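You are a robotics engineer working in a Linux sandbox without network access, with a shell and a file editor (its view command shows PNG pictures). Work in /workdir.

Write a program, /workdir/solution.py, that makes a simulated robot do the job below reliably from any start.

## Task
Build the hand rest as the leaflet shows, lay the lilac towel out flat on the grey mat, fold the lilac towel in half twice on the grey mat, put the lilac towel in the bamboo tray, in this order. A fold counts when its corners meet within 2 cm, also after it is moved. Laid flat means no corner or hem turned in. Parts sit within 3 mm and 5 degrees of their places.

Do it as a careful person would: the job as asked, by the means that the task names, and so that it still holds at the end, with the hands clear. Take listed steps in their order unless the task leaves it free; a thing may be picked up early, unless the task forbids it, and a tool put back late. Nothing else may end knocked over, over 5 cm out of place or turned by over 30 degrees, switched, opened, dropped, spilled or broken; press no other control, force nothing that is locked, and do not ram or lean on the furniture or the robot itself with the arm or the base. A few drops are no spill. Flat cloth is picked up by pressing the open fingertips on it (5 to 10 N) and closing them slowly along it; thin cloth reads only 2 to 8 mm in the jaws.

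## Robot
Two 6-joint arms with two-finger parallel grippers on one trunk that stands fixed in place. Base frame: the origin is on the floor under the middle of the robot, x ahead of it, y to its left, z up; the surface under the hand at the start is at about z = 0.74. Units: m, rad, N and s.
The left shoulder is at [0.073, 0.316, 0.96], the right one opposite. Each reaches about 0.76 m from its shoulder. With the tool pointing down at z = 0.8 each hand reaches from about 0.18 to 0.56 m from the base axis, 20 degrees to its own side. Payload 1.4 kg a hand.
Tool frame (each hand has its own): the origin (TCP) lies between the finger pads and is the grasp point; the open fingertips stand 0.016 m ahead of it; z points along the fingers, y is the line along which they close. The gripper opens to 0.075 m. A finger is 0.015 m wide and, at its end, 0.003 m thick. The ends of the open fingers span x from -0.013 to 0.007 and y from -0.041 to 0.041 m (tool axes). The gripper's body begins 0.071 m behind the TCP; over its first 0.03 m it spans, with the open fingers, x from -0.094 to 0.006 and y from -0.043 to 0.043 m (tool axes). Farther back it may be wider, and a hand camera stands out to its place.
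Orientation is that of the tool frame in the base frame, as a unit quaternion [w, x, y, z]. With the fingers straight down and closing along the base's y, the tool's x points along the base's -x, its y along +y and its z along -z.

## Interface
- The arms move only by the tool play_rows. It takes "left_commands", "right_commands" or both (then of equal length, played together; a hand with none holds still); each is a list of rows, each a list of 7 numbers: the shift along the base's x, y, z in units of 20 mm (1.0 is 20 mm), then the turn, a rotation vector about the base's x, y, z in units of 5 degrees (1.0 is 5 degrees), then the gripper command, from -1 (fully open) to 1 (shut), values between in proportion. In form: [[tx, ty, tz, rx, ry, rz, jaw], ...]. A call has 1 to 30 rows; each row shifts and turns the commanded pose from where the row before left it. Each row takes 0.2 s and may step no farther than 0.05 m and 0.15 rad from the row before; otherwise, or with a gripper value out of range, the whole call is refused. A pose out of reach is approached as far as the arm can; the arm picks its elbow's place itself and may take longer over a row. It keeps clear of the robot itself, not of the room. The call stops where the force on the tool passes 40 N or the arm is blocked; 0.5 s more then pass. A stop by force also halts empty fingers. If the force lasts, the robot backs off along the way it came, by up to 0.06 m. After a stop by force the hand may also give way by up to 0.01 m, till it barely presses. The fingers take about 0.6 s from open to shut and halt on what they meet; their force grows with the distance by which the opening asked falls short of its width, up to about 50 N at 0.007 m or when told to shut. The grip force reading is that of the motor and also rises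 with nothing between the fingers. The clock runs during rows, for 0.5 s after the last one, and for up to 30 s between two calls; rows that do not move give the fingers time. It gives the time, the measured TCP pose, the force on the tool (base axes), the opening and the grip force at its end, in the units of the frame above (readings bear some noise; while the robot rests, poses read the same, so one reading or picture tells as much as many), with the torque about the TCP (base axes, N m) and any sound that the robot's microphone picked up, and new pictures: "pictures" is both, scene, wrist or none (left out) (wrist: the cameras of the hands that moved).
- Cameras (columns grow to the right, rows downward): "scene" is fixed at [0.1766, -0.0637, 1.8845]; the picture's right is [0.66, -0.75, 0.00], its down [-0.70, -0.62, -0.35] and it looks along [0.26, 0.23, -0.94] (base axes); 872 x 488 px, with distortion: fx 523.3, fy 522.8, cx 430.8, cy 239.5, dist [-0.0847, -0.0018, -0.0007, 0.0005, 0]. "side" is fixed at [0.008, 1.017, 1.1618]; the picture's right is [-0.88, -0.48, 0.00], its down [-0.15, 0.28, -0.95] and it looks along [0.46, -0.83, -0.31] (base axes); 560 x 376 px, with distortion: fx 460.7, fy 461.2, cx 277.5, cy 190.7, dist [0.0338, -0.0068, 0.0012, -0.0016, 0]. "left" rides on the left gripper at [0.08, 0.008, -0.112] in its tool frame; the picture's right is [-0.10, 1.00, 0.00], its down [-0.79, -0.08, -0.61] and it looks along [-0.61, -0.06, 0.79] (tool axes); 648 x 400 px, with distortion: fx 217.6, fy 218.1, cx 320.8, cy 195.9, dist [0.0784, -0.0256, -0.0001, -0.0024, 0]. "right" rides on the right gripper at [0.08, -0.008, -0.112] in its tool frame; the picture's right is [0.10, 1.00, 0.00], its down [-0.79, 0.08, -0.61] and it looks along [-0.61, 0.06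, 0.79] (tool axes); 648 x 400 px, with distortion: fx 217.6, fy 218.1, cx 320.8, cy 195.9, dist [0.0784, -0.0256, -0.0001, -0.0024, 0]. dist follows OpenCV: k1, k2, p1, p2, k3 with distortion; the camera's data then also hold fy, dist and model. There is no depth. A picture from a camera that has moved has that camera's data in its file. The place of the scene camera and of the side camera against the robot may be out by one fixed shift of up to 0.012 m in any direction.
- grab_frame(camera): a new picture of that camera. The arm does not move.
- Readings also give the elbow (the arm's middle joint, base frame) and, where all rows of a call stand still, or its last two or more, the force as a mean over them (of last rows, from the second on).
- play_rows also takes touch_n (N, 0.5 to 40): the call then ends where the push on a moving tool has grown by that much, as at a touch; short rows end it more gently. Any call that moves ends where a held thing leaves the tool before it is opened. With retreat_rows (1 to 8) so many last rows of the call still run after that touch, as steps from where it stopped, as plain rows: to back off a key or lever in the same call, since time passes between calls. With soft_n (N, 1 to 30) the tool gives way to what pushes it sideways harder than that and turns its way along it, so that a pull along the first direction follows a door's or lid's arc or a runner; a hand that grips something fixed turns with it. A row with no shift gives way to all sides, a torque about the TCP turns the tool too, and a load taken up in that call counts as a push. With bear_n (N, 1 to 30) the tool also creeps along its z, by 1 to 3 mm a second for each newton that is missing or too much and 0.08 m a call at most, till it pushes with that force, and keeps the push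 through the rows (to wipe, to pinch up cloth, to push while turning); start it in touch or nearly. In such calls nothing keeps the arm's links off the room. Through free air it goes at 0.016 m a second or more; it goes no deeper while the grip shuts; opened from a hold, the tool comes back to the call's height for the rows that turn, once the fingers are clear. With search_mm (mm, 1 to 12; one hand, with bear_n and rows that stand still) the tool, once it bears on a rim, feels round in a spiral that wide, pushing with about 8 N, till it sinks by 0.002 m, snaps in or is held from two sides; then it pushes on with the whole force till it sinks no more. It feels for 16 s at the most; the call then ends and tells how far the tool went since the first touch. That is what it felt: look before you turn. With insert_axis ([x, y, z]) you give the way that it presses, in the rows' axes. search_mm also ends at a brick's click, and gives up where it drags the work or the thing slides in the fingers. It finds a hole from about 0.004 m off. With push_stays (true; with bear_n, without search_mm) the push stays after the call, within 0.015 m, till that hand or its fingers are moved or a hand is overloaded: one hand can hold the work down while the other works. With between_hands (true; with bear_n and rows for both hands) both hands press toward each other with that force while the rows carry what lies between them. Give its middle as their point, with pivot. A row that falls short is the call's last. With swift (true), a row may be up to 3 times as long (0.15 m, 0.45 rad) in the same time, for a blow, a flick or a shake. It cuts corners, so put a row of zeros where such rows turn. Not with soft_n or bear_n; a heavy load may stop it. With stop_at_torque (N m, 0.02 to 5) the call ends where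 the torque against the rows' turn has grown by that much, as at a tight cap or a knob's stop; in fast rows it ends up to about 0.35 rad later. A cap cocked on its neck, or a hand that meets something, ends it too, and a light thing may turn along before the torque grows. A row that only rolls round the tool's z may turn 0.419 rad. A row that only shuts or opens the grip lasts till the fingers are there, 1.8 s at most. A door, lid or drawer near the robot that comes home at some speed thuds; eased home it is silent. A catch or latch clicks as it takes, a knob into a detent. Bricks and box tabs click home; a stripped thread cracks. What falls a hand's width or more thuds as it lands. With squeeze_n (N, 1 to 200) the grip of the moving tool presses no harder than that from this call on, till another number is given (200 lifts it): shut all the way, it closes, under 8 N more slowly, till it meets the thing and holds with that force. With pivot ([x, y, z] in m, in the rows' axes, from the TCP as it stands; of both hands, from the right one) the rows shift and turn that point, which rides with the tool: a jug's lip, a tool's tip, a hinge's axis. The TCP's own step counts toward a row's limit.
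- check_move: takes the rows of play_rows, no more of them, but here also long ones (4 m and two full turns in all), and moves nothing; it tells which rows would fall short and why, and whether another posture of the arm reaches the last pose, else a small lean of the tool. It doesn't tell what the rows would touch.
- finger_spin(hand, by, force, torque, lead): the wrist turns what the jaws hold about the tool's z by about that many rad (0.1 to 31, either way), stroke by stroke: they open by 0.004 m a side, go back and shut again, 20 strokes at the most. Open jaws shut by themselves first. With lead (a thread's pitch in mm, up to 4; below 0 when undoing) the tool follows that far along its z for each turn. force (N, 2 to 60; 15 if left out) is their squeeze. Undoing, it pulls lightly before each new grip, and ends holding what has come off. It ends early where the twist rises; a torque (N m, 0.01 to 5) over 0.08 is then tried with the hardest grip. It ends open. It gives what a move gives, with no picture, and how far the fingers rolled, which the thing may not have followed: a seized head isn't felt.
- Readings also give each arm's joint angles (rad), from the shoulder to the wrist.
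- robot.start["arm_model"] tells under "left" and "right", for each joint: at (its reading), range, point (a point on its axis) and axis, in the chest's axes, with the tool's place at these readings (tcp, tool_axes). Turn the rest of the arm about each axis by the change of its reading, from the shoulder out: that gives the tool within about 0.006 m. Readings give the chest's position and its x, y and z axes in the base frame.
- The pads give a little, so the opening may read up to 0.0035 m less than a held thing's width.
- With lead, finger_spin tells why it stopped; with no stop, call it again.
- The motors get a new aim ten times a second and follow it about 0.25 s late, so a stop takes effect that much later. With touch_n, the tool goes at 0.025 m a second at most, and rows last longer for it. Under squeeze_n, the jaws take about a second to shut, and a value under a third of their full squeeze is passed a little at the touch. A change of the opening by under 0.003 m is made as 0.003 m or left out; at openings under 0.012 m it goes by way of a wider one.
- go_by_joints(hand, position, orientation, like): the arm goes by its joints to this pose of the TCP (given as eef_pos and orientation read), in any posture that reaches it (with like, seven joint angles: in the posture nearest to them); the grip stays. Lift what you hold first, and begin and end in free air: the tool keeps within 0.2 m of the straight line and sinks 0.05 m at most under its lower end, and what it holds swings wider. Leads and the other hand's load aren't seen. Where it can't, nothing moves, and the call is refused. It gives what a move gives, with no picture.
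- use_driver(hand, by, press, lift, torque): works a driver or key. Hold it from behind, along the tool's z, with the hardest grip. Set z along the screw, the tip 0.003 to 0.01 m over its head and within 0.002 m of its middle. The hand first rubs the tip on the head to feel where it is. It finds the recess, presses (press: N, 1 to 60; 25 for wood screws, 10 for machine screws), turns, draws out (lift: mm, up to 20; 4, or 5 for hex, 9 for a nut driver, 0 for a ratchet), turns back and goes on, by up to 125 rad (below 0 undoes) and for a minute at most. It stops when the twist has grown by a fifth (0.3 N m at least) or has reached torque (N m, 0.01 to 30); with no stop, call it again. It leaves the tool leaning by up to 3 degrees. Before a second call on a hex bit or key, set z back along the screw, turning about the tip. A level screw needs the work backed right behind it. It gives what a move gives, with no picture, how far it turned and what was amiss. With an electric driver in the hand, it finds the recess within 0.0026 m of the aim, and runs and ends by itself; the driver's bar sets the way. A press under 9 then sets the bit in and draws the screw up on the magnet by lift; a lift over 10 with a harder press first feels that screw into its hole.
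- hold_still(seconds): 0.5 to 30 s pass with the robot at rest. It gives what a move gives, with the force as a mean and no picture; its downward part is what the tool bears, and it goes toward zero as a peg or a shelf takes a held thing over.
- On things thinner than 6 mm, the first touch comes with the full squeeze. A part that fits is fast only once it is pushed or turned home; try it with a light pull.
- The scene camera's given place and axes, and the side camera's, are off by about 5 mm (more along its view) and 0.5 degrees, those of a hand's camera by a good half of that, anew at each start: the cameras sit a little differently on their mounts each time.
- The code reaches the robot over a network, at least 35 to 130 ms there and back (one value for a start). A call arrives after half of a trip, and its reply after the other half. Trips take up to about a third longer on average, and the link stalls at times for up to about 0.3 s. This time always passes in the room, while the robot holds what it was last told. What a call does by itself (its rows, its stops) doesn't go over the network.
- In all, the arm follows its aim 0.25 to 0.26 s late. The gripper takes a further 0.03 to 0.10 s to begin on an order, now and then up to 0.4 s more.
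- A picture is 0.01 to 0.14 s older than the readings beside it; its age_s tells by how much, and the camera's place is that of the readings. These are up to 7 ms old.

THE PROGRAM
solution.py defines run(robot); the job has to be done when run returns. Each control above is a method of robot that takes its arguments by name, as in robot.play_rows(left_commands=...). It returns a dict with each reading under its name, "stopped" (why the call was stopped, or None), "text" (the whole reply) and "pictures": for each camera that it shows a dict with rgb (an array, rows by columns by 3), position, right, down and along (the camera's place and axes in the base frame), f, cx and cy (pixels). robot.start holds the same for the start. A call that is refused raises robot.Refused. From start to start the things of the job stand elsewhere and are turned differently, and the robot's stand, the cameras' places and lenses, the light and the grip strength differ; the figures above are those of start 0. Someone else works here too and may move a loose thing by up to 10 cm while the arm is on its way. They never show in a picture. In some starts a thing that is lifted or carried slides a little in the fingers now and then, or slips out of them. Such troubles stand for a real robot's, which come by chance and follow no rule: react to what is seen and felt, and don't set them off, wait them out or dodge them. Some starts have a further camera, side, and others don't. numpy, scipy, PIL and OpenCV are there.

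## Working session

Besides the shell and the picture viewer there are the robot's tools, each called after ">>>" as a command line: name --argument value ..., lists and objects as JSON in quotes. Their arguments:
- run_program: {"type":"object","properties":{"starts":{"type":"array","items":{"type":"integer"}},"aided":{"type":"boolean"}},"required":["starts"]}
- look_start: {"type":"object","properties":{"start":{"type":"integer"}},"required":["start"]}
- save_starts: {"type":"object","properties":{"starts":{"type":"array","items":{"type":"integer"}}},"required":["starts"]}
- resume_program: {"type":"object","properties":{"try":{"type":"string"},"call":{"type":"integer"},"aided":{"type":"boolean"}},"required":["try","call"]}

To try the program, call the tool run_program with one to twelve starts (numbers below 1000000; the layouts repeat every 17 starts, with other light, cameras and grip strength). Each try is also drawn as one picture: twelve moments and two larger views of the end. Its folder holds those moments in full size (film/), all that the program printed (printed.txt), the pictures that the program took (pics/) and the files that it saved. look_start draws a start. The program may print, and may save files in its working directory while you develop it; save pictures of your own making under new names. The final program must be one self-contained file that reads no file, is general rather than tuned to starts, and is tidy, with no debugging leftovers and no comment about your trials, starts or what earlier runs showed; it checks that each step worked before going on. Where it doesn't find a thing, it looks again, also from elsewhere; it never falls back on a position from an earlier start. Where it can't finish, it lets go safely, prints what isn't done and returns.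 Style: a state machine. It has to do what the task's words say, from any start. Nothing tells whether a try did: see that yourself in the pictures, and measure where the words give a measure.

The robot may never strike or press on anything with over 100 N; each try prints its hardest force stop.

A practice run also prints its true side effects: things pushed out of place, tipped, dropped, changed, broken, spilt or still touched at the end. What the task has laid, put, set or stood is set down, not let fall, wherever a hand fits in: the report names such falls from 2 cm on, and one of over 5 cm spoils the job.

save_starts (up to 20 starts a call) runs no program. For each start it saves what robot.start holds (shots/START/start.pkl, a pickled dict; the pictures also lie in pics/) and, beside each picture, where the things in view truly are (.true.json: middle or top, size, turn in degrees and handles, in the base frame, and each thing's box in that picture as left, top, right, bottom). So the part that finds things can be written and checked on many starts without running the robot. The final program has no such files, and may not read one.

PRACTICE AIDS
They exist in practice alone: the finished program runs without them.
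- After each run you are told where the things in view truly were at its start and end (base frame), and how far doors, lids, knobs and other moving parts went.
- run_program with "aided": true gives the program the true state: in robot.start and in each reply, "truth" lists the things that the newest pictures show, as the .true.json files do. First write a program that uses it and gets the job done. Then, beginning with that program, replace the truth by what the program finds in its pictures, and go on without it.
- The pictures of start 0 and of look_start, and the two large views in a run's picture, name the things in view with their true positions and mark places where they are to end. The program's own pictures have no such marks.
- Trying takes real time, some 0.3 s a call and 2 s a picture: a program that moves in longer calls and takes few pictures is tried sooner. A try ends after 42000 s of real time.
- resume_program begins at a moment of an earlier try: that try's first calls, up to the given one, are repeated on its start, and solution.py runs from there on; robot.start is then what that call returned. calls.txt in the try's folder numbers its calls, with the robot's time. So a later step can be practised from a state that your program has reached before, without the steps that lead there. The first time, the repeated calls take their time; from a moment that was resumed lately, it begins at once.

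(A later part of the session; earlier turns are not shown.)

```bash
cd /workdir && cat src/00_head.py src/30_rig.py src/50_towel_sight.py
```

```text
"""Builds the hand rest, spreads the towel on the mat, folds it twice and lays it in the tray."""

import collections
import contextlib
import functools
import itertools

import cv2
import numpy as np
from scipy import ndimage
from scipy.spatial.transform import Rotation

# Sizes of the things (m).
TABLE_Z = 0.740
MAT_Z = 0.741
MAT_SIZE = (0.400, 0.380)
TOWEL = 0.292
CLOTH_Z = 0.745
FOOT = np.array([0.190, 0.070, 0.018])
HOLES = np.array([[-0.07, 0.0, 0.009], [0.0, 0.0, 0.009], [0.07, 0.0, 0.009]])
HOLE_RADIUS, HOLE_DEPTH = 0.0115, 0.0105
POST = np.array([0.022, 0.022, 0.065])
POST_RADIUS, POST_LENGTH, POST_BEVEL = 0.0102, 0.065, 0.0003
CUSHION, SOCKET_DEPTH = np.array([0.204, 0.056, 0.040]), 0.011
PAD, PAD_ROUNDING = np.array([0.2035, 0.057, 0.022]), 0.0098
REST_HEIGHT = FOOT[2] - HOLE_DEPTH + POST_LENGTH - SOCKET_DEPTH + CUSHION[2]
TRAY, TRAY_WALL, TRAY_Z = np.array([0.210, 0.210, 0.024]), 0.005, 0.745

# The robot (m, rad).
SIDES = ("left", "right")
SIGN = {"left": 1.0, "right": -1.0}
SHOULDER = {side: np.array([0.06, 0.3 * SIGN[side], 0.96]) for side in SIDES}
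SHOULDER_OFFSET, UPPER_ARM, FOREARM, FOREARM_BEND, WRIST = 0.02, 0.264, 0.2523, 0.2402, 0.0741
WRIST_TO_TCP = np.array([0.0442, 0.0, 0.1662])
JOINT_LOW = np.array([-2.5, -1.53, 0.04, -1.535, -1.53, -2.055])
JOINT_HIGH = np.array([2.5, 2.05, 3.05, 1.535, 1.53, 2.055])
STAND = np.array([0.158, 0.46, 0.80])
PARK = np.array([0.13, 0.58, 0.98])
TRAVEL_Z = 0.90
OPEN = 0.075
TIP = 0.016
X, Y, UP = np.eye(3)
BOX_CORNERS = np.array(list(itertools.product((-0.5, 0.5), repeat=3)))


class Trouble(Exception):
    """A step did not work out."""
# ---------------------------------------------------------------------------------------------
# The arms
# ---------------------------------------------------------------------------------------------

# Edges of the open left gripper as its camera sees them (tool frame, mm), clockwise in the picture.
GRIPPER_EDGES = 1e-3 * np.array([
    [-35.0, -61.9, -62.1, 6.4, -62.4, -61.8], [6.4, -60.1, -51.0, 6.2, -45.5, -15.3],
    [6.0, -44.3, -10.6, 5.9, -40.8, 9.2], [-10.5, -37.6, 9.4, -58.4, -37.5, -60.5],
    [-1.8, -17.8, -70.3, -1.8, -0.5, -70.3], [6.1, 7.3, -64.0, 6.1, 24.1, -63.9],
    [-42.8, 37.6, -37.8, -10.7, 37.5, 13.2], [5.8, 40.7, 7.7, 5.7, 44.2, -11.2],
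    [5.8, 45.7, -15.8, 5.6, 58.8, -46.7], [6.3, 61.9, -68.9, -24.8, 62.4, -68.6]]).reshape(-1, 2, 3)
# Corners of a finger from its pad outward, and of the gripper's body (tool frame).
FINGER = 1e-3 * np.array([[6, 0, 16], [-10, 0, 16], [6, 3, 16], [-10, 3, 16], [6, 24, -51], [6, 25, -69],
                          [6, 0, -69], [-70, 0, -69], [-70, 25, -69]])
GRIPPER_BODY = 1e-3 * np.array(list(itertools.product((7, -94), (-45, 45), (-63, -105, -160))))

# How far an arm may be from its readings: joint zeros, base shift, base tilt, two link lengths, sag.
ARM_SPREAD = np.r_[np.radians([0.8, 1.5, 1.5, 2.5, 1.5, 2.5]), 0.015, 0.015, 0.004, np.radians([0.8, 1.0]),
                   0.0025, 0.0025, np.radians([0.02, 0.04, 0.15, 0.2])]
SAG = np.radians([0.0, 0.03, 0.04, 0.5, 0.7, 0.0])
MOUNT_SPREAD = np.array([0.003, 0.003, 0.006, 0.005, 0.005, 0.005])


@functools.cache
def hand_shape(opening):
    """Points on the outside of the fingers, the gripper's body and the camera (tool frame)."""
    fingers = [[x, side * (opening / 2 + out * (0.003 + 0.022 * up)), TIP - 0.085 * up]
               for up in np.linspace(0, 1, 7) for x in np.linspace(-0.011 - 0.058 * up, 0.007, 2 + round(4 * up))
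               for side in (-1, 1) for out in (0, 1)]
    body = itertools.product(np.linspace(-0.094, 0.006, 6), np.linspace(-0.065, 0.065, 7), [-0.071])
    camera = itertools.product((0.065, 0.098), (-0.02, 0.02), (-0.1, -0.125))
    return np.vstack([fingers, list(body), list(camera)])


def tip_pose(point, axes):
    """The tool pose that has the fingertips at the point."""
    return Solid(point - TIP * axes[:, 2], axes)


def read_pose(reply, side):
    w, x, y, z = reply[side + "_orientation"]
    return np.array(reply[side + "_eef_pos"], float), Rotation.from_quat([x, y, z, w]).as_matrix()


class Posture:
    """A tool pose as the motors read it; tells where things on the hand truly are."""

    def __init__(self, side, position, axes):
        self.side = side
        self.q = inverse(side, position, axes)[0]
        self.load = gravity_torques(side, self.q)
        self.read = forward(side, self.q)

    def truly(self, errors, position, axes):
        q = self.q + errors[:6] + self.load * (SAG + np.r_[0.0, errors[13:17], 0.0])
        points, _, tool = arm_frames(self.side, q)
        tcp = points[5] + tool @ WRIST_TO_TCP + errors[11:13] @ unit(np.diff(points[1:4], axis=0))
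        tilt = turn([errors[9], errors[10], 0.0])
        tcp = SHOULDER[self.side] + errors[6:9] + tilt @ (tcp - SHOULDER[self.side])
        change = tilt @ tool @ self.read[1].T
        return tcp + change @ (position - self.read[0]), change @ axes


class Hand:
    """One arm: its calibration and its latest readings, as true poses."""

    def __init__(self, rig, side):
        self.rig, self.side = rig, side
        self.errors = np.zeros(len(ARM_SPREAD))
        self.mount = np.zeros(6)
        self.opening = OPEN

    def true_pose(self, position, axes):
        return Posture(self.side, position, axes).truly(self.errors, position, axes)

    def read_for(self, position, axes):
        """The reading at which the tool truly has this pose."""
        guess = position, axes
        for _ in range(3):
            there = self.true_pose(*guess)
            guess = guess[0] + position - there[0], axes @ there[1].T @ guess[1]
        return guess

    @property
    def pose(self):
        return Solid(*self.true_pose(*read_pose(self.rig.reply, self.side)))

    @property
    def position(self):
        return self.pose[0]

    @property
    def axes(self):
        return self.pose[1]

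    @property
    def fingertips(self):
        position, axes = self.pose
        return position + TIP * axes[:, 2]

    @property
    def width(self):
        return float(self.rig.reply[self.side + "_width"])

    @property
    def holds(self):
        return self.opening == 0.0 and self.width > 0.0003

    def reaches(self, position, axes, margin=0.1):
        """Whether the arm gets to this pose within its joints' ranges and clear of the robot's own stand."""
        position = position - self.errors[6:9]
        q, span = inverse(self.side, position, axes)
        q -= self.errors[:6]
        if span > 0.502 or np.any(q < JOINT_LOW + margin) or np.any(q > JOINT_HIGH - margin):
            return False
        points = position + hand_shape(0.05) @ axes.T
        in_stand = np.all(np.c_[points[:, 0], np.abs(points[:, 1]), points[:, 2]] < STAND, axis=1)
        return not in_stand.any() and np.linalg.norm((points - SHOULDER[self.side])[:, :2], axis=1).min() > 0.075

    def leant(self, tips, axes, tilt):
        """The tool pose with the fingertips at a point, leant outward from these axes."""
        return tip_pose(tips, turn(-tilt * bearing(azimuth(self.side, tips) + np.pi / 2)) @ axes)

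    def least_tilt(self, tips, axes):
        """How far the tool must lean outward from these axes for the fingertips to reach the point."""
        return next((tilt for tilt in np.arange(0, 1.3, 0.025) if self.reaches(*self.leant(tips, axes, tilt))), np.inf)

    def route(self, points, orientations):
        """Poses with the fingertips at the points, each leant outward as far as it and its neighbours need."""
        tilts = [self.least_tilt(*step) for step in zip(points, orientations)]
        if np.inf in tilts:
            raise Trouble("the way is out of the %s hand's reach" % self.side)
        return [self.leant(*step) for step in zip(points, orientations, ndimage.maximum_filter1d(tilts, 3))]

    def corrected(self, view, reply):
        """A picture of this hand's camera with its true pose, and with the gripper blanked out."""
        position, axes = read_pose(reply, self.side)
        view = view.nudged(self.mount)
        hidden = np.zeros(view.hidden.shape, np.uint8)
        finger = FINGER + reply[self.side + "_width"] / 2 * Y
        for part in (finger, finger * [1, -1, 1], GRIPPER_BODY):
            pixels = np.clip(view.pixels(position + part @ axes.T), -2000, 2000)
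            cv2.fillConvexPoly(hidden, cv2.convexHull(pixels.round().astype(np.int32)), 1)
        view = view.standing(*Posture(self.side, position, axes).truly(self.errors, view.position, view.axes))
        view.hidden = grown(hidden, 3)
        return view

    def look(self):
        return self.corrected(self.rig.grab(self.side), self.rig.reply)

    def move(self, position, axes=None, **options):
        """Goes there in a straight line."""
        return self.rig.follow({self.side: [(position, self.axes if axes is None else axes)]}, **options)

    def settle(self, position, axes, within=0.0008):
        """Goes there and takes up what the soft joints leave over."""
        for _ in range(4):
            stopped = self.move(position, axes, speed=0.12, rest=1)
            if stopped or norm(self.position - position) < within:
                return stopped
        return None

    def over(self, position, axes):
        """The way up from a pose to where the hand clears everything, drawn in as far as the arm's reach asks."""
        way = [(position, axes)]
        for z in np.linspace(position[2], TRAVEL_Z, 4)[1:] if position[2] < TRAVEL_Z - 0.01 else []:
            position = at_height(position, z)
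            while not self.reaches(position, axes, 0.05) and norm((position - SHOULDER[self.side])[:2]) > 0.36:
                position = position - 0.005 * bearing(azimuth(self.side, position))
            way.append((position, axes))
        return way

    def way_to(self, position, axes):
        """Up, across and down to the pose."""
        up, down = self.over(*self.pose), self.over(position, axes)[::-1]
        return up[1:] + self.swing(*down[0], up[-1]) + down[1:]

    def travel(self, position, axes):
        if self.rig.follow({self.side: self.way_to(position, axes)}):
            raise Trouble("the %s hand was stopped on its way" % self.side)

    def swing(self, position, axes, start=None):
        """The way there that turns each joint evenly."""
        start, end = inverse(self.side, *(start or self.pose))[0], inverse(self.side, position, axes)[0]
        count = 1 + int(np.abs(end - start).max() / 0.25)
        return [forward(self.side, start + (end - start) * k / count) for k in range(1, count)] + [(position, axes)]

    def grip(self, opening, rows=1, **options):
        """Takes the jaws to this opening over so many rows."""
        steps = np.linspace(max(self.opening, self.width) if opening < self.opening else self.width, opening, rows + 1)
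        self.opening = opening
        return self.rig.play({self.side: [row_for(0 * X, 0 * X, w) for w in steps[1:]]}, **options)


def row_for(shift, spin, opening):
    """One row of play_rows from a shift (m), a rotation vector (rad) and the jaws' opening (m)."""
    return np.r_[shift / 0.02, spin / np.radians(5), np.clip(1 - 2 * opening / OPEN, -1, 1)].tolist()


class Rig:
    """The robot, moved and seen through its calibration."""

    def __init__(self, robot):
        self.robot, self.reply = robot, robot.start
        self.hands = {side: Hand(self, side) for side in SIDES}
        self.left, self.right = self.hands["left"], self.hands["right"]
        self.scene_change = np.zeros(6)
        self.greys = {}

    def grab(self, camera):
        view = View.of(self.robot.grab_frame(camera=camera)["pictures"][camera])
        view.grey = self.greys.get(camera)
        return view

    def scene(self):
        return self.grab("scene").nudged(self.scene_change)

    def play(self, rows, **options):
        """Plays rows for one hand or both; gives the reason if that stopped early."""
        count = len(next(iter(rows.values())))
        size = int(np.ceil(count / np.ceil(count / 30)))
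        for first in range(0, count, size):
            part = {side + "_commands": some[first:first + size] for side, some in rows.items()}
            self.reply = self.robot.play_rows(**part, **options)
            if self.reply["stopped"]:
                return self.reply["stopped"]
            if "out of reach" in self.reply["text"]:
                return "out of reach"
        return None

    def follow(self, routes, speed=0.22, rest=0, **options):
        """Moves the hands together through their lists of poses, then rests for some rows."""
        legs = max(len(route) for route in routes.values())
        now = {side: read_pose(self.reply, side) for side in routes}
        rows = {side: [] for side in routes}
        for leg in range(legs):
            steps = {}
            for side, route in routes.items():
                goal = self.hands[side].read_for(*route[min(leg, len(route) - 1)])
                steps[side] = goal[0] - now[side][0], turn_between(now[side][1], goal[1])
                now[side] = goal
            count = 1 + int(max(max(norm(shift) / (0.2 * speed), norm(spin) / 0.14) for shift, spin in steps.values()))
            for side, (shift, spin) in steps.items():
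                rows[side] += [row_for(shift / count, spin / count, self.hands[side].opening)] * count
        for side in routes:
            rows[side] += [row_for(0 * X, 0 * X, self.hands[side].opening)] * rest
        return self.play(rows, **options)

    def park(self, *hands):
        """Swings the hands up and out to their sides, clear of the table and of the scene camera's view."""
        for _ in range(3):
            places = {hand: (PARK * [1, SIGN[hand.side], 1], tool_axes(1.3 * SIGN[hand.side]))
                      for hand in hands or self.hands.values()}
            routes = {hand.side: hand.way_to(*place) for hand, place in places.items()
                      if norm(hand.position - place[0]) > 0.04}
            if not routes or not self.follow(routes):
                return
# ---------------------------------------------------------------------------------------------
# Seeing the towel and the tray
# ---------------------------------------------------------------------------------------------

Corner = collections.namedtuple("Corner", "tip inward angle score place")


class Outline:
    """The towel's outline on the table, run through anticlockwise in even steps."""

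    STEP = 0.002

    def __init__(self, chart, mask, unknown, z):
        contour = max(cv2.findContours(mask.astype(np.uint8), cv2.RETR_EXTERNAL, cv2.CHAIN_APPROX_NONE)[0], key=len)
        cells = contour[::-1 if cv2.contourArea(contour, True) < 0 else 1, 0]
        points = ndimage.gaussian_filter1d(chart.place(cells), 1.5, axis=0, mode="wrap")
        run = np.r_[0.0, np.cumsum(np.linalg.norm(np.diff(points, axis=0), axis=1))]
        even = np.arange(0, run[-1], self.STEP)
        self.points = np.stack([np.interp(even, run, points[:, 0]), np.interp(even, run, points[:, 1]),
                                np.full(len(even), z)], 1)
        self.seen = np.interp(even, run, grown(unknown, 3)[cells[:, 1], cells[:, 0]]) == 0
        self.area = cv2.contourArea(self.points[:, :2].astype(np.float32))
        self.middle = at_height(chart.points[mask].mean(0), z)

    @classmethod
    def find(cls, view, chart, z=CLOTH_Z):
        """The largest lilac patch in this part of the picture, or None."""
        tint = tints(view)
        drawn, shown = chart.drawn(view, z, np.dstack([tint[..., :2].min(2), tint[..., 0] - tint[..., 1], tint[..., 2]]))
        lilac, reddish, bright = np.moveaxis(drawn, 2, 0)
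        likely = shown & (lilac > 0.1) & (reddish < 0.25) & (bright > -0.5)
        core = largest(grown(likely, -0.004 / chart.cell))
        if core.sum() * chart.cell ** 2 < 6e-4:
            return None
        mask = shown & (lilac > 0.55 * np.median(lilac[core])) & (reddish < 0.3)
        mask &= bright > np.median(bright[core]) - 1.0
        mask = grown(grown(ndimage.binary_fill_holes(mask), -1), 1)
        labels = ndimage.label(mask)[0]
        unknown = ~shown
        unknown[[0, -1]] = unknown[:, [0, -1]] = True
        return cls(chart, labels == np.bincount(labels[core]).argmax(), unknown, z)

    def stretch(self, first, last):
        return np.arange(first, last) % len(self.points)

    def corner_at(self, index, span):
        """How the outline would be read as two straight hems that meet here."""
        lines, crooked = [], 0.0
        for sign in (1, -1):
            some = (index + sign * np.arange(3, round(span / self.STEP))) % len(self.points)
            some = some[np.cumprod(self.seen[some]) > 0]
            if len(some) < 7:
                return None
            middle = self.points[some].mean(0)
            _, spread, axes = np.linalg.svd(self.points[some] - middle, full_matrices=False)
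            lines.append((middle, axes[0] * np.sign(axes[0] @ (middle - self.points[index]))))
            crooked += spread[1] / np.sqrt(len(some))
        (ahead, onward), (behind, backward) = lines
        angle = np.arctan2(np.cross(onward, backward)[2], onward @ backward)
        if not 0.5 < angle < 2.4:
            return None
        tip = crossing(ahead, onward, behind, backward)
        blunt = np.linalg.norm(self.points - tip, axis=1).min()
        misfit = ((angle - np.pi / 2) / 0.4) ** 2 + (blunt / 0.008) ** 2 + (crooked / 0.002) ** 2
        inward = unit(onward + backward)
        return Corner(tip + inward * max(0.0, blunt - 0.003), inward, angle, 1 / (1 + misfit), index)

    def corners(self, span=0.04):
        """The pointed places of the outline in their order, each scored as a corner of the cloth."""
        ahead, behind = (unit(np.roll(self.points, shift, 0) - self.points) for shift in (-7, 7))
        bend = np.pi - np.arctan2(np.cross(ahead, behind)[:, 2], (ahead * behind).sum(1)) % (2 * np.pi)
        peaks = np.flatnonzero((bend == ndimage.maximum_filter1d(bend, 21, mode="wrap")) & (bend > 0.55) & self.seen)
        return [corner for corner in (self.corner_at(index, span) for index in peaks) if corner]

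    def between(self, first, second):
        """The length of the outline from one corner on to another."""
        return (second.place - first.place) % len(self.points) * self.STEP

    def frame(self):
        """The four-sided figure that fits the outline: near right, far right, far left and near left corner."""
        box = cv2.boxPoints(cv2.minAreaRect(self.points[:, :2].astype(np.float32)))
        box = np.array(sorted((at_height(point, self.middle[2]) for point in box),
                              key=lambda point: heading(point - at_height(box.mean(0), 0))))
        sides = []
        for start, end in zip(box, np.roll(box, -1, 0)):
            local = Solid.level((start + end) / 2, heading(end - start))
            along, inward, _ = local.own(self.points).T
            near = (np.abs(along) < 0.4 * norm(end - start)) & (inward < 0.03)
            slope, offset = np.polyfit(along[near], inward[near], 1) if near.sum() > 15 else (0.0, 0.0)
            sides.append((local.points(offset * Y), local.axes @ unit([1.0, slope, 0.0])))
        return np.array([crossing(*sides[k - 1], *sides[k]) for k in range(4)])

    def is_rectangle(self, depth, width, within):
        """Whether the towel lies as a rectangle of this size, squarely before the robot."""
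        frame = self.frame()
        sides = np.linalg.norm(frame - np.roll(frame, -1, 0), axis=1)
        strays = [abs(cv2.pointPolygonTest(frame[:, :2].astype(np.float32), point[:2].tolist(), True))
                  for point in self.points]
        LOG("rectangle", sides, np.max(strays), heading(frame[1] - frame[0]))
        return (np.all(np.abs(sides - [depth, width] * 2) < within) and max(strays) < within
                and abs(heading(frame[1] + frame[2] - frame[0] - frame[3])) < 0.25)

    def frame_corners(self):
        frame = self.frame()
        return [Corner(point, unit(unit(before - point) + unit(after - point)), np.pi / 2, 1.0, 0)
                for before, point, after in zip(np.roll(frame, 1, 0), frame, np.roll(frame, -1, 0))]

    def beyond(self, solid, size):
        """How far the outline stands out over a level rectangle."""
        return float((np.abs(solid.own(self.points)[:, :2]) - np.array(size[:2]) / 2).max())


def find_tray(view, mat):
    """The bamboo tray, which is redder than the table round it; None if it doesn't show."""
    chart = Chart(mat[:2] + [-0.22, -0.65], mat[:2] + [0.42, 0.0], 0.003)
    red, blue, _ = np.moveaxis(chart.drawn(view, TABLE_Z + TRAY[2] - 0.004, tints(view))[0], 2, 0)
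    wood, on_mat = blue < -0.2, chart.under(flat_outline(MAT_SIZE, mat, 0.02)[0])
    if not wood.any():
        return None
    redder = np.where(wood, ramp(red - np.median(red[wood]), 0.015, 0.085), 0.25 * ~on_mat)
    score, middle, yaw = chart.best_rectangle(redder, TRAY - 0.004, 0.018, np.radians(np.arange(-44, 46, 2)))
    LOG("tray", score, middle, yaw)
    return Solid.level(at_height(middle, TABLE_Z + TRAY[2] / 2), yaw) if score > 0.35 else None


def rim_of(tray):
    """The tray's four walls as boxes."""
    walls = [tray.spun(k * np.pi / 2) for k in range(4)]
    return [(Solid(wall.points((TRAY[0] - TRAY_WALL) / 2 * X), wall.axes), np.r_[TRAY_WALL, TRAY[1:]]) for wall in walls]
```

```bash
cd /workdir && cat src/10_geom.py src/20_camera.py; cat dev/s_f.py dev/s_t.py
```

```text
# ---------------------------------------------------------------------------------------------
# Geometry and kinematics
# ---------------------------------------------------------------------------------------------

def norm(v):
    return float(np.linalg.norm(v))


def unit(v):
    v = np.asarray(v, float)
    return v / np.maximum(np.linalg.norm(v, axis=-1, keepdims=True), 1e-12)


def wrap(angle, period=2 * np.pi):
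    return (angle + period / 2) % period - period / 2


def heading(v):
    return float(np.arctan2(v[1], v[0]))


def bearing(angle):
    return np.array([np.cos(angle), np.sin(angle), 0.0])


def at_height(point, z):
    return np.array([point[0], point[1], z])


def crossing(start, direction, other_start, other_direction):
    """Where two level lines meet."""
    return start + direction * np.cross(other_start - start, other_direction)[2] / np.cross(direction, other_direction)[2]


def turn(vector):
    """The rotation matrix of a rotation vector."""
    return cv2.Rodrigues(np.asarray(vector, float))[0]


def turn_between(start, end):
    """The rotation vector, in base axes, that takes one orientation to another."""
    return Rotation.from_matrix(end @ start.T).as_rotvec()


class Solid(collections.namedtuple("Solid", "middle axes")):
    """Where a rigid thing is: its middle, and its own axes as columns."""

    @classmethod
    def level(cls, middle, yaw=0.0):
        return cls(np.asarray(middle, float), turn(yaw * UP))

    @property
    def yaw(self):
        return heading(self.axes[:, 0])

    def points(self, own):
        return self.middle + np.asarray(own) @ self.axes.T

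    def own(self, points):
        return (np.asarray(points) - self.middle) @ self.axes

    def carrying(self, other):
        """The place of something that is given in this thing's own frame."""
        return Solid(self.points(other.middle), self.axes @ other.axes)

    def relative(self, other):
        """The place of something in this thing's own frame."""
        return Solid(self.own(other.middle), self.axes.T @ other.axes)

    def nudged(self, change):
        return Solid(self.middle + change[:3], turn(change[3:6]) @ self.axes)

    def raised(self, height):
        return Solid(self.middle + height * UP, self.axes)

    def spun(self, angle, axis=UP):
        """Turned about one of its own axes."""
        return Solid(self.middle, self.axes @ turn(angle * axis))

    def toward(self, other, share):
        return self.nudged(share * np.r_[other.middle - self.middle, turn_between(self.axes, other.axes)])


def tool_axes(yaw, tilt=0.0, toward=None):
    """Fingers down with the camera looking along yaw, then leant by tilt in the heading toward."""
    toward = yaw if toward is None else toward
    return turn(-tilt * bearing(toward + np.pi / 2)) @ turn(yaw * UP) @ turn(np.pi * Y)


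def tool_yaw(axes):
    return wrap(heading(axes[:, 1]) - np.pi / 2)


def arm_frames(side, q):
    """A point on each joint's axis, the axes, and the tool's orientation."""
    base = turn(q[0] * UP)
    shoulder = SHOULDER[side] + SHOULDER_OFFSET * base[:, 0]
    elbow = shoulder + UPPER_ARM * base @ turn(q[1] * Y)[:, 2]
    pitch = elbow + FOREARM * base @ turn((q[1] + q[2] - FOREARM_BEND) * Y)[:, 2]
    hand = base @ turn((q[1] + q[2] + q[3]) * Y)
    wrist = pitch + WRIST * hand[:, 2]
    axes = hand @ turn(q[4] * X) @ turn(q[5] * UP)
    points = np.array([SHOULDER[side], shoulder, elbow, pitch, wrist, wrist])
    return points, np.array([UP, base[:, 1], base[:, 1], base[:, 1], hand[:, 0], axes[:, 2]]), axes


def forward(side, q):
    points, _, axes = arm_frames(side, q)
    return points[5] + axes @ WRIST_TO_TCP, axes


def inverse(side, position, axes):
    """The joint angles for a tool pose, and the span from the shoulder to the wrist."""
    wrist = position - axes @ WRIST_TO_TCP - SHOULDER[side]
    base = heading(wrist)
    back = turn(-base * UP)
    wrist, local = back @ wrist, back @ axes
    swing = -np.arcsin(np.clip(local[1, 2], -1, 1))
    pitch = np.arctan2(local[0, 2], local[2, 2]) % (2 * np.pi)
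    rest = (turn(pitch * Y) @ turn(swing * X)).T @ local
    out = wrist[0] - WRIST * np.sin(pitch) - SHOULDER_OFFSET
    high = wrist[2] - WRIST * np.cos(pitch)
    span = np.hypot(out, high)
    bend = np.arccos(np.clip((span ** 2 - UPPER_ARM ** 2 - FOREARM ** 2) / (2 * UPPER_ARM * FOREARM), -1, 1))
    lift = np.arctan2(out, high) - np.arctan2(FOREARM * np.sin(bend), UPPER_ARM + FOREARM * np.cos(bend))
    elbow = bend + FOREARM_BEND
    return np.array([base, lift, elbow, pitch - lift - elbow, swing, heading(rest[:, 0])]), span


def azimuth(side, point):
    return heading(np.asarray(point)[:2] - SHOULDER[side][:2])


def gravity_torques(side, q):
    """Roughly what the arm's own weight loads each joint with (N m)."""
    points, axes, tool = arm_frames(side, q)
    masses = np.array([0.0, 1.2, 1.0, 0.45, 0.4, 0.7])
    centres = (points + np.roll(points, -1, 0)) / 2
    centres[5] = points[5] + 0.07 * tool[:, 2]
    moments = [(masses[j:, None] * (centres[j:] - points[j])).sum(0) for j in range(6)]
    return (np.cross(moments, -9.81 * UP) * axes).sum(1)


def rectangle(size, step):
    """Points round a centred rectangle, and their outward normals."""
    points, normals = [], []
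    for axis, sign in itertools.product((0, 1), (1, -1)):
        normal, along, length = sign * np.eye(3)[axis], np.eye(3)[1 - axis], size[1 - axis]
        count = max(2, round(length / step))
        points.append(normal * size[axis] / 2 + along * length * ((np.arange(count)[:, None] + 0.5) / count - 0.5))
        normals.append(np.tile(normal, (count, 1)))
    return np.vstack(points), np.vstack(normals)


def placed(points, pose):
    """Points of a thing's own frame in the base frame; pose is x, y, z and yaw."""
    return np.asarray(points) @ turn(pose[3] * UP).T + pose[:3]
# ---------------------------------------------------------------------------------------------
# Pictures
# ---------------------------------------------------------------------------------------------

class View:
    """A picture with the place, axes and lens of the camera that took it."""

    def __init__(self, image, position, axes, lens, hidden=None, grey=None):
        self.image, self.position, self.axes, self.lens, self.grey = image, position, axes, lens, grey
        self.hidden = np.zeros(image.shape[:2], bool) if hidden is None else hidden

    @classmethod
    def of(cls, picture):
        left, _, right = np.linalg.svd(np.array([picture["right"], picture["down"], picture["along"]], float).T)
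        matrix = np.array([[picture["f"], 0, picture["cx"]], [0, picture.get("fy", picture["f"]), picture["cy"]],
                           [0, 0, 1]], float)
        lens = matrix, np.array(picture.get("dist", np.zeros(5)), float)
        return cls(np.asarray(picture["rgb"], np.float32), np.array(picture["position"], float), left @ right, lens)

    def standing(self, position, axes):
        return View(self.image, position, axes, self.lens, self.hidden, self.grey)

    def nudged(self, change):
        """The same picture from a pose shifted and turned in the camera's own axes."""
        return self.standing(self.position + self.axes @ change[:3], self.axes @ turn(change[3:6]))

    def pixels(self, points):
        local = (np.asarray(points, float) - self.position) @ self.axes
        depth = np.maximum(local[..., 2], 1e-3)
        x, y = local[..., 0] / depth, local[..., 1] / depth
        matrix, (k1, k2, p1, p2, k3) = self.lens
        r2 = np.minimum(x * x + y * y, 3.0)
        gain = 1 + r2 * (k1 + r2 * (k2 + r2 * k3))
        u = x * gain + 2 * p1 * x * y + p2 * (r2 + 2 * np.minimum(x * x, 3.0))
        v = y * gain + 2 * p2 * x * y + p1 * (r2 + 2 * np.minimum(y * y, 3.0))
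        return np.stack([u * matrix[0, 0] + matrix[0, 2], v * matrix[1, 1] + matrix[1, 2]], -1)

    def rays(self, pixels):
        flat = cv2.undistortPointsIter(np.asarray(pixels, float).reshape(-1, 1, 2), *self.lens, None, None,
                                       (3, 30, 1e-6)).reshape(-1, 2)
        return unit(np.c_[flat, np.ones(len(flat))] @ self.axes.T)

    def on_level(self, pixels, z):
        rays = self.rays(pixels)
        return self.position + rays * ((z - self.position[2]) / np.minimum(rays[:, 2], -1e-3))[:, None]

    def shows(self, pixels, border=2):
        """Which of the pixels lie in the picture and not behind the robot."""
        height, width = self.hidden.shape
        u, v = pixels[..., 0], pixels[..., 1]
        inside = (u >= border) & (u <= width - 1 - border) & (v >= border) & (v <= height - 1 - border)
        return inside & ~self.hidden[np.clip(v, 0, height - 1).astype(int), np.clip(u, 0, width - 1).astype(int)]


def sample(image, pixels):
    """The image's values at these (column, row) places."""
    if image.ndim == 3:
        return np.stack([sample(image[..., c], pixels) for c in range(image.shape[2])], -1)
    return ndimage.map_coordinates(image, [pixels[..., 1], pixels[..., 0]], order=1, mode="nearest")


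def blur(image, sigma):
    return cv2.GaussianBlur(np.asarray(image, np.float32), (0, 0), sigma)


def disc(radius):
    size = 2 * int(round(radius)) + 1
    return cv2.getStructuringElement(cv2.MORPH_ELLIPSE, (size, size))


def grown(mask, radius):
    """The mask widened, or for a negative radius narrowed, by so many cells."""
    change = cv2.dilate if radius > 0 else cv2.erode
    return change(mask.astype(np.uint8), disc(abs(radius))) > 0


def largest(mask):
    """The mask's largest connected patch."""
    labels, count = ndimage.label(mask)
    return labels == 1 + np.bincount(labels.ravel())[1:].argmax() if count else mask


def outline_in(view, points, outward, along):
    """The pixels of an outline's points and its outward normals there."""
    pixels = view.pixels(points)
    tangent = unit(view.pixels(points + 1e-4 * along) - pixels)
    normals = np.stack([tangent[..., 1], -tangent[..., 0]], -1)
    out = view.pixels(points + 1e-4 * outward) - pixels
    return pixels, normals * np.where((normals * out).sum(-1) < 0, -1.0, 1.0)[..., None]


def steepest_rise(signal, pixels, normals, reach):
    """Where along each normal the signal rises most steeply, and by how much a pixel."""
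    steps = np.arange(-reach - 1.5, reach + 1.6, 0.5)
    profile = sample(signal, pixels[:, None] + normals[:, None] * steps[:, None])
    slope = (profile[:, 4:] - profile[:, :-4]) / 2
    best = 1 + np.argmax(slope[:, 1:-1], 1)
    before, peak, after = (slope[np.arange(len(slope)), best + k] for k in (-1, 0, 1))
    is_peak = (peak >= before) & (peak >= after)
    shift = steps[best + 2] + 0.25 * np.clip((before - after) / np.minimum(before - 2 * peak + after, -1e-9), -1, 1)
    return pixels + normals * shift[:, None], np.where(is_peak, peak, 0.0)


def fit_outlines(outlines, guess, spread, reaches, least_rise):
    """Fits parameters so that a model's outlines fall on rising edges.

    outlines(parameters) lists (view, signal, points, outward, along) for each part of the outline.
    Gives the parameters and the share of the visible outline that lies on an edge."""
    guess, spread = np.asarray(guess, float), np.asarray(spread, float)
    change, share = np.zeros(len(guess)), 0.0
    for reach in reaches:
        found, shown = [], 0
        for view, signal, points, outward, along in outlines(guess + change * spread):
            pixels, normals = outline_in(view, points, outward, along)
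            edges, rise = steepest_rise(signal, pixels, normals, reach)
            seen = view.shows(pixels)
            shown += seen.sum()
            keep = seen & view.shows(edges) & (rise > least_rise)
            found.append((keep, edges[keep], normals[keep]))

        def misses(x):
            return np.concatenate([((part[0].pixels(part[2][keep]) - edges) * normals).sum(1)
                                   for part, (keep, edges, normals) in zip(outlines(guess + x * spread), found)])

        change = robust_step(misses, change, max(0.4, reach / 5), 0.7)
        share = np.sum(np.abs(misses(change)) < 1.2) / max(shown, 20)
    return guess + change * spread, share


def robust_step(misses, start, scale, pull):
    """Parameters near the start that take up the misses; strays weigh little, and all are pulled toward zero."""
    base, step = misses(start), np.zeros(len(start))
    slopes = np.array([misses(start + nudge) - base for nudge in 1e-3 * np.eye(len(start))]).T / 1e-3
    for _ in range(20):
        weighted = slopes.T / (1 + ((base + slopes @ step) / scale) ** 2)
        step = -np.linalg.solve(weighted @ slopes + pull ** 2 * np.eye(len(start)), weighted @ base + pull ** 2 * start)
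    return start + step
from vis import *
import re
# corners after each fold, relative to the near-left / near-right corners when flat
def parse(l): return np.array([[int(x) for x in m.split()] for m in re.findall(r'\(([-\d ]+)\)',l)])
for d in sorted(glob.glob(f'/workdir/runs/{sys.argv[1]}_start*'),key=lambda d:int(d.split('start')[1])):
    L=open(d+'/log.txt').read().split('\n'); st=None; order=None; out=''; last=None; seen=set()
    f=lambda v:'%d,%d'%tuple(v[:2])
    for i,l in enumerate(L):
        if l.startswith('== '):
            st=l.split()[1]
            if st=='first_fold':
                c=last; m=c.mean(0); order=[int(np.argmax((c-m)[:,:2]@v)) for v in ([-1,1],[1,1],[1,-1],[-1,-1])]; c=c[order]
                out+=f"\n {d.split('start')[1]:>2} flat nl {f(c[0])} fl {f(c[1]-c[0])} fr {f(c[2]-c[0])} nr {f(c[3]-c[0])}"; flat=c; seen=set()
            if st in('first_fold','second_fold','put_away'): act=st
            if st=='spread_towel': order=None
        if l.startswith('     T open'):
            last=c=parse(l); tag=L[i-1].split()[1]
            if order is None or tag in('trouble',): continue
            c=c[order]
            if tag=='area' and (act,c.tobytes()) in seen: continue
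            seen.add((act,c.tobytes()))
            if act=='first_fold' and tag in('folded','area'): out+=f" | F1{'h' if tag=='folded' else ''} L {f(c[1]-c[0])} R {f(c[2]-c[3])}"+(f" (moved {f(c[0]-flat[0])} {f(c[3]-flat[3])})" if tag=='area' else '')
            elif act!='first_fold' and tag in('folded','area','over','down','pinched') and (tag!='pinched' or act=='put_away'):
                if tag=='area' and norm(c[3]-c[0])>150: continue
                out+=f"\n      {act[:3]} {tag[:4]} "+' '.join(f(c[k]-c[0])+(',%d'%(c[k]-c[0])[2]) for k in (1,2,3))
    print(out,end='')
import sys,glob,re
for d in sorted(glob.glob(f'/workdir/runs/{sys.argv[1]}_start*'),key=lambda d:int(d.split('start')[1])):
    L=open(d+'/log.txt').read().split('\n'); out=[]; st=None; ws=[]
    for i,l in enumerate(L):
        if l.startswith('== '):
            st=l.split()[1]; call=l.split()[3]; t=l.split()[4]
            a={'move_cushion_aside':'C','place_foot':'F','stand_post':'S','fit_post':'p','fit_cushion':'c','first_fold':'F1','second_fold':'F2','put_away':'TRAY','check_tray':'CHECK','calibrate_arms':'k'}.get(st)
            if a: out.append(a)
        elif re.match(r'\[\d+\] (drag|ridge) ',l): out.append(l.split()[1]+l.split()[3 if 'drag' in l else 2][0])
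        elif re.match(r'\[\d+\] hang ',l): out.append('hang')
        elif 'pinched' in l and st=='put_away' and 'w=' in l: out.append('w'+l.split('w=')[1])
        elif re.match(r'   s\d+ area',l):
            n=L[i+1]; m=re.search(r'open ([\d.]+)',n); g=re.search(r'gaps \[(.*)\]',n); x=f"@{call}:{m.group(1) if m else l.split()[2]}"
            if g:
                g=sorted(map(int,g.group(1).split(','))); x+=f'g{g[-1] if g[-1]<120 else g[1]}'
            out.append(x)
        elif l and l[0] not in ' [' : out.append('!('+l.split(': ')[-1][:44]+')')
    o=[]
    for x in out:
        k=re.sub(r'@\d+','',x)
        if x.startswith('!') and x in o: x='!'
        o.append(x)
    print(d.split('_')[-1][5:],t,' '.join(o)[:int(sys.argv[2]) if len(sys.argv)>2 else 520])
```

```bash
cd /workdir && ls runs | tail -15 && PYTHONPATH=dev python3 dev/s_f.py 035; cat dev/vis.py dev/t_z.py; ls runs/035_start7 | head -50
```

```text
031_start7
032_start7
034_start7
035_start0
035_start1
035_start10
035_start13
035_start15
035_start16
035_start2
035_start3
035_start4
035_start6
035_start7
035_start9
import sys; sys.path.insert(0,'/workdir')
from lib import *
import pickle,glob,os
np.set_printoptions(precision=3,suppress=True,linewidth=200)
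def load(f):
    t=pickle.load(open(f,'rb')); img,pos,ax,lens,hid,tw,mat,tmat=t[:8]
    v=View(img.astype(np.float32),pos,ax,lens,np.unpackbits(hid)[:img.shape[0]*img.shape[1]].reshape(img.shape[:2])>0,t[8] if len(t)>8 else None)
    return v,tw,mat,tmat
def show(v,ch,o,W,z=0.745,marks=(),tag=''):
    d,sh=ch.drawn(v,z); d[~sh]*=0.4; k=W/max(ch.shape)
    g=np.log(0.45)/np.log(d.mean()/255); im=cv2.resize((255*(d/255)**min(g,1)).astype(np.uint8)[:,:,::-1].transpose(1,0,2)[::-1,::-1].copy(),None,fx=k,fy=k)
    P=lambda p:tuple(int(round(x)) for x in ((np.array(ch.shape)-0.5-ch.cells(p)[::-1])*k-0.5))
    if o:
        for p in o.points[::2]: cv2.circle(im,P(p),0,(0,255,255),1)
        for c in o.corners():
            cv2.line(im,P(c.tip),P(c.tip+0.02*c.inward),(0,0,255),1); cv2.putText(im,f'{c.score*100:.0f}',P(c.tip-0.012*c.inward),0,0.45,(0,0,255),1)
    for p in marks: cv2.circle(im,P(p),4,(0,255,0),1)
    out=np.zeros((W,W,3),np.uint8); out[:im.shape[0],:im.shape[1]]=im[:W,:W]; cv2.putText(out,tag,(3,14),0,0.45,(0,255,0),1); return out
def sheet(ims,cols):
    while len(ims)%cols: ims.append(ims[0]*0)
    cv2.imwrite('/workdir/my/a.png',np.vstack([np.hstack(ims[i:i+cols]) for i in range(0,len(ims),cols)]))
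def loadT(f):
    v,tw,mat,tmat=load(f); T=pickle.load(open(f,'rb'))[9]; mine=lambda p:placed(np.array(p)-tmat[:3],mat)
    P={n:Solid.level(mine(T[n]['centre']),np.radians(T[n]['yaw'])+mat[3]) for n in ('hand rest foot','wrist cushion') if n in T}
    P['posts']=[Solid.level(mine(t['centre'])) for t in T['posts'] if t['tilt']<20]; P['lying']=[mine(t['centre']) for t in T['posts'] if t['tilt']>=20]
    return v,P,mat
def overlay(v,pts,centre,half,W,tag=''):
    k=W/(2*half); c=np.array(centre).round(); M=np.array([[k,0,-k*(c[0]-half)],[0,k,-k*(c[1]-half)]])
    im=cv2.warpAffine(v.image[:,:,::-1],M,(W,W),flags=cv2.INTER_CUBIC).clip(0,255); g=np.log(0.45)/np.log(max(im.mean(),20)/255); im=(255*(im/255)**min(g,1)).astype(np.uint8)
    for p in pts:
        px=v.pixels(p)
        for q in px[v.shows(px)]: cv2.circle(im,tuple((M@np.r_[q,1]*16).round().astype(int).tolist()),14,(255,0,0),-1,cv2.LINE_AA,4)
    im=np.ascontiguousarray(im[::-1,::-1]); cv2.putText(im,tag,(3,14),0,0.45,(0,255,0),1); return im
from vis import *
# t_z.py cols size half files : zoomed top views round the towel
ims=[]
for f in sys.argv[4:]:
    v,tw,mat,tmat=load(f); c=placed(np.array(tw['own_corners'])-tmat[:3],mat); W=int(sys.argv[2]); h=float(sys.argv[3])
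    tag=f.split('/')[-2].replace('start','')+' '+os.path.basename(f)[:12]
    if f.endswith('scene.pkl'):
        m=placed(np.array(tw['centre'])-tmat[:3],mat); ims.append(show(v,Chart.around(m,h,0.001),None,W,z=0.752,marks=c,tag=tag))
    else: ims.append(overlay(v,[c],[324,200],200,W,tag))
sheet(ims,int(sys.argv[1]))
calls.txt
film
film.png
log.txt
pics
printed.txt
s001_survey_parts_scene.pkl
s001_survey_parts_scene.png
s002_took_left.pkl
s002_took_left.png
s003_carried_left.pkl
s003_carried_left.png
s004_survey_parts_scene.pkl
s004_survey_parts_scene.png
s005_took_left.pkl
s005_took_left.png
s006_over_left.pkl
s006_over_left.png
s007_pressed_left.pkl
s007_pressed_left.png
s008_survey_parts_scene.pkl
s008_survey_parts_scene.png
s009_took_left.pkl
s009_took_left.png
s010_over_left.pkl
s010_over_left.png
s011_pressed_left.pkl
s011_pressed_left.png
s012_survey_parts_scene.pkl
s012_survey_parts_scene.png
s013_took_left.pkl
s013_took_left.png
s014_over_left.pkl
s014_over_left.png
s015_pressed_left.pkl
s015_pressed_left.png
s016_survey_parts_scene.pkl
s016_survey_parts_scene.png
s017_foot_left.pkl
s017_foot_left.png
s018_cushion_left.pkl
s018_cushion_left.png
s019_took_left.pkl
s019_took_left.png
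s020_carried_left.pkl
s020_carried_left.png
s021_over_left.pkl
s021_over_left.png
s022_pressed_left.pkl
s022_pressed_left.pngTraceback (most recent call last):
  File "/workdir/dev/s_f.py", line 1, in <module>
    from vis import *
  File "/workdir/dev/vis.py", line 2, in <module>
    from lib import *
  File "/workdir/lib.py", line 8, in <module>
    import cv2
ModuleNotFoundError: No module named 'cv2'
```

View /workdir/start0/pics/000_scene.png

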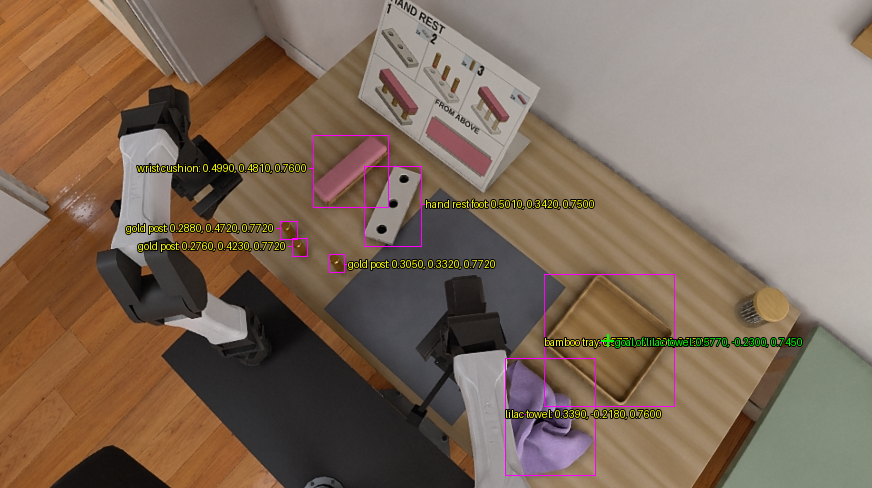

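```bash
cd /workdir && python3 dev/s_f.py 035; ls runs/035_start7 | tail -32 | grep pkl
```

```text
  1 flat nl 339,178 fl 298,-2 fr 276,-298 nr -11,-282 | F1h L 18,-4 R 33,20 | F1 L -7,7 R -5,5 (moved 5,2 -3,-3)
  2 flat nl 347,114 fl 296,-8 fr 285,-305 nr -4,-284 | F1h L 27,0 R 31,18 | F1 L 14,8 R -13,8 (moved 2,1 -1,-4)
  3 flat nl 340,225 fl 285,5 fr 289,-292 nr -7,-284 | F1h L 32,1 R 27,17 | F1 L -5,9 R -13,1 (moved -6,0 1,-1)
      sec fold -5,8,5 8,-3,56 14,-17,50
      sec area -6,9,5 -8,13,13 0,-9,21
      put pinc -7,9,4 -12,10,11 -3,-18,19
      put area -7,9,4 -12,10,11 -3,-18,18
  4 flat nl 213,118 fl 291,5 fr 304,-292 nr 8,-281 | F1h L 28,-5 R 24,19 | F1 L 3,13 R -12,12 (moved -1,1 0,-1)
      sec fold 2,13,12 -1,13,18 16,-7,38
      sec area -1,15,4 -3,14,10 10,3,18
      put pinc 0,15,4 -3,14,10 10,1,18
  6 flat nl 294,164 fl 279,31 fr 302,-267 nr 7,-279 | F1h L 35,5 R 22,15 | F1 L 20,15 R 3,8 (moved -6,3 1,0)
  7 flat nl 297,126 fl 297,0 fr 287,-297 nr 1,-283 | F1h L 26,1 R 22,21 | F1 L 15,12 R 8,8 (moved 0,0 -4,-2)
      sec fold 14,9,7 40,16,19 29,2,22
      sec area 14,9,6 35,18,5 28,2,19
      put pinc 13,9,7 33,18,6 27,3,20
      put over 1,17,-1 18,33,-9 14,44,19
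      put down 1,37,-1 16,64,-2 14,45,13
      put area 1,37,-1 16,65,-2 14,46,12
  9 flat nl 239,126 fl 296,14 fr 287,-283 nr -3,-283 | F1h L 24,0 R 24,19 | F1 L 12,11 R 12,11 (moved 1,2 0,0)
      sec fold 12,11,4 33,11,4 18,-6,12
      sec area 12,11,2 33,11,2 17,-6,10
      put pinc 10,11,3 32,12,5 15,-6,14
      put over -8,-3,10 24,27,7 -10,28,49
      put down -2,3,6 38,42,14 -1,0,11
      put area -1,3,6 36,41,14 -3,-4,10
 10 flat nl 268,132 fl 283,-8 fr 291,-306 nr -6,-292 | F1h L 26,-4 R 24,15 | F1 L 17,2 R 20,11 (moved 0,0 2,0)
 13 flat nl 289,124 fl 296,11 fr 303,-286 nr 7,-289 | F1h L 25,2 R 25,23 | F1 L 11,10 R 2,14 (moved 2,1 0,0)
      sec fold 10,7,9 18,8,21 24,-6,31
      sec area 10,8,8 14,8,14 21,-2,19
      put pinc 10,7,7 14,9,14 17,-7,20
      put over 7,18,-6 20,25,-10 19,33,20
      put down 1,26,2 11,53,2 11,32,15
      put area 1,26,2 11,53,3 11,32,15
 15 flat nl 352,275 fl 294,-1 fr 284,-298 nr 3,-286 | F1h L 31,3 R 34,27 | F1 L -17,-9 R -24,-2 (moved -1,0 -6,-3)
      sec fold -17,-9,6 -9,-22,49 9,-30,36
      sec area -17,-9,-3 -22,0,14 -1,-20,18
      put area -17,-9,-3 -22,0,14 -1,-20,18
      put pinc -17,-9,-3 -23,-1,14 -1,-22,18
      put over -3,27,-2 -2,40,5 4,51,36
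      put down 0,28,0 -19,34,17 -9,11,27
      put area 0,28,0 -19,35,18 -8,12,26
 16 flat nl 285,295 fl 294,11 fr 300,-287 nr 7,-285 | F1h L 24,5 R 20,26 | F1 L 4,12 R -24,10 (moved -1,-1 2,-5)
      sec fold 4,9,5 12,-3,10 -21,-132,18
      sec area 4,9,5 8,-2,11 -21,-132,18s034_survey_towel_scene.pkl
s035_pinched_left.pkl
s036_pinched_right.pkl
s037_folded_left.pkl
s038_folded_right.pkl
s039_survey_towel_scene.pkl
s040_pinched_right.pkl
s041_folded_right.pkl
s042_survey_towel_scene.pkl
s043_pinched_right.pkl
s044_put_away_scene.pkl
s045_put_away_scene.pkl
s046_over_right.pkl
s047_down_right.pkl
s048_survey_towel_scene.pkl
```

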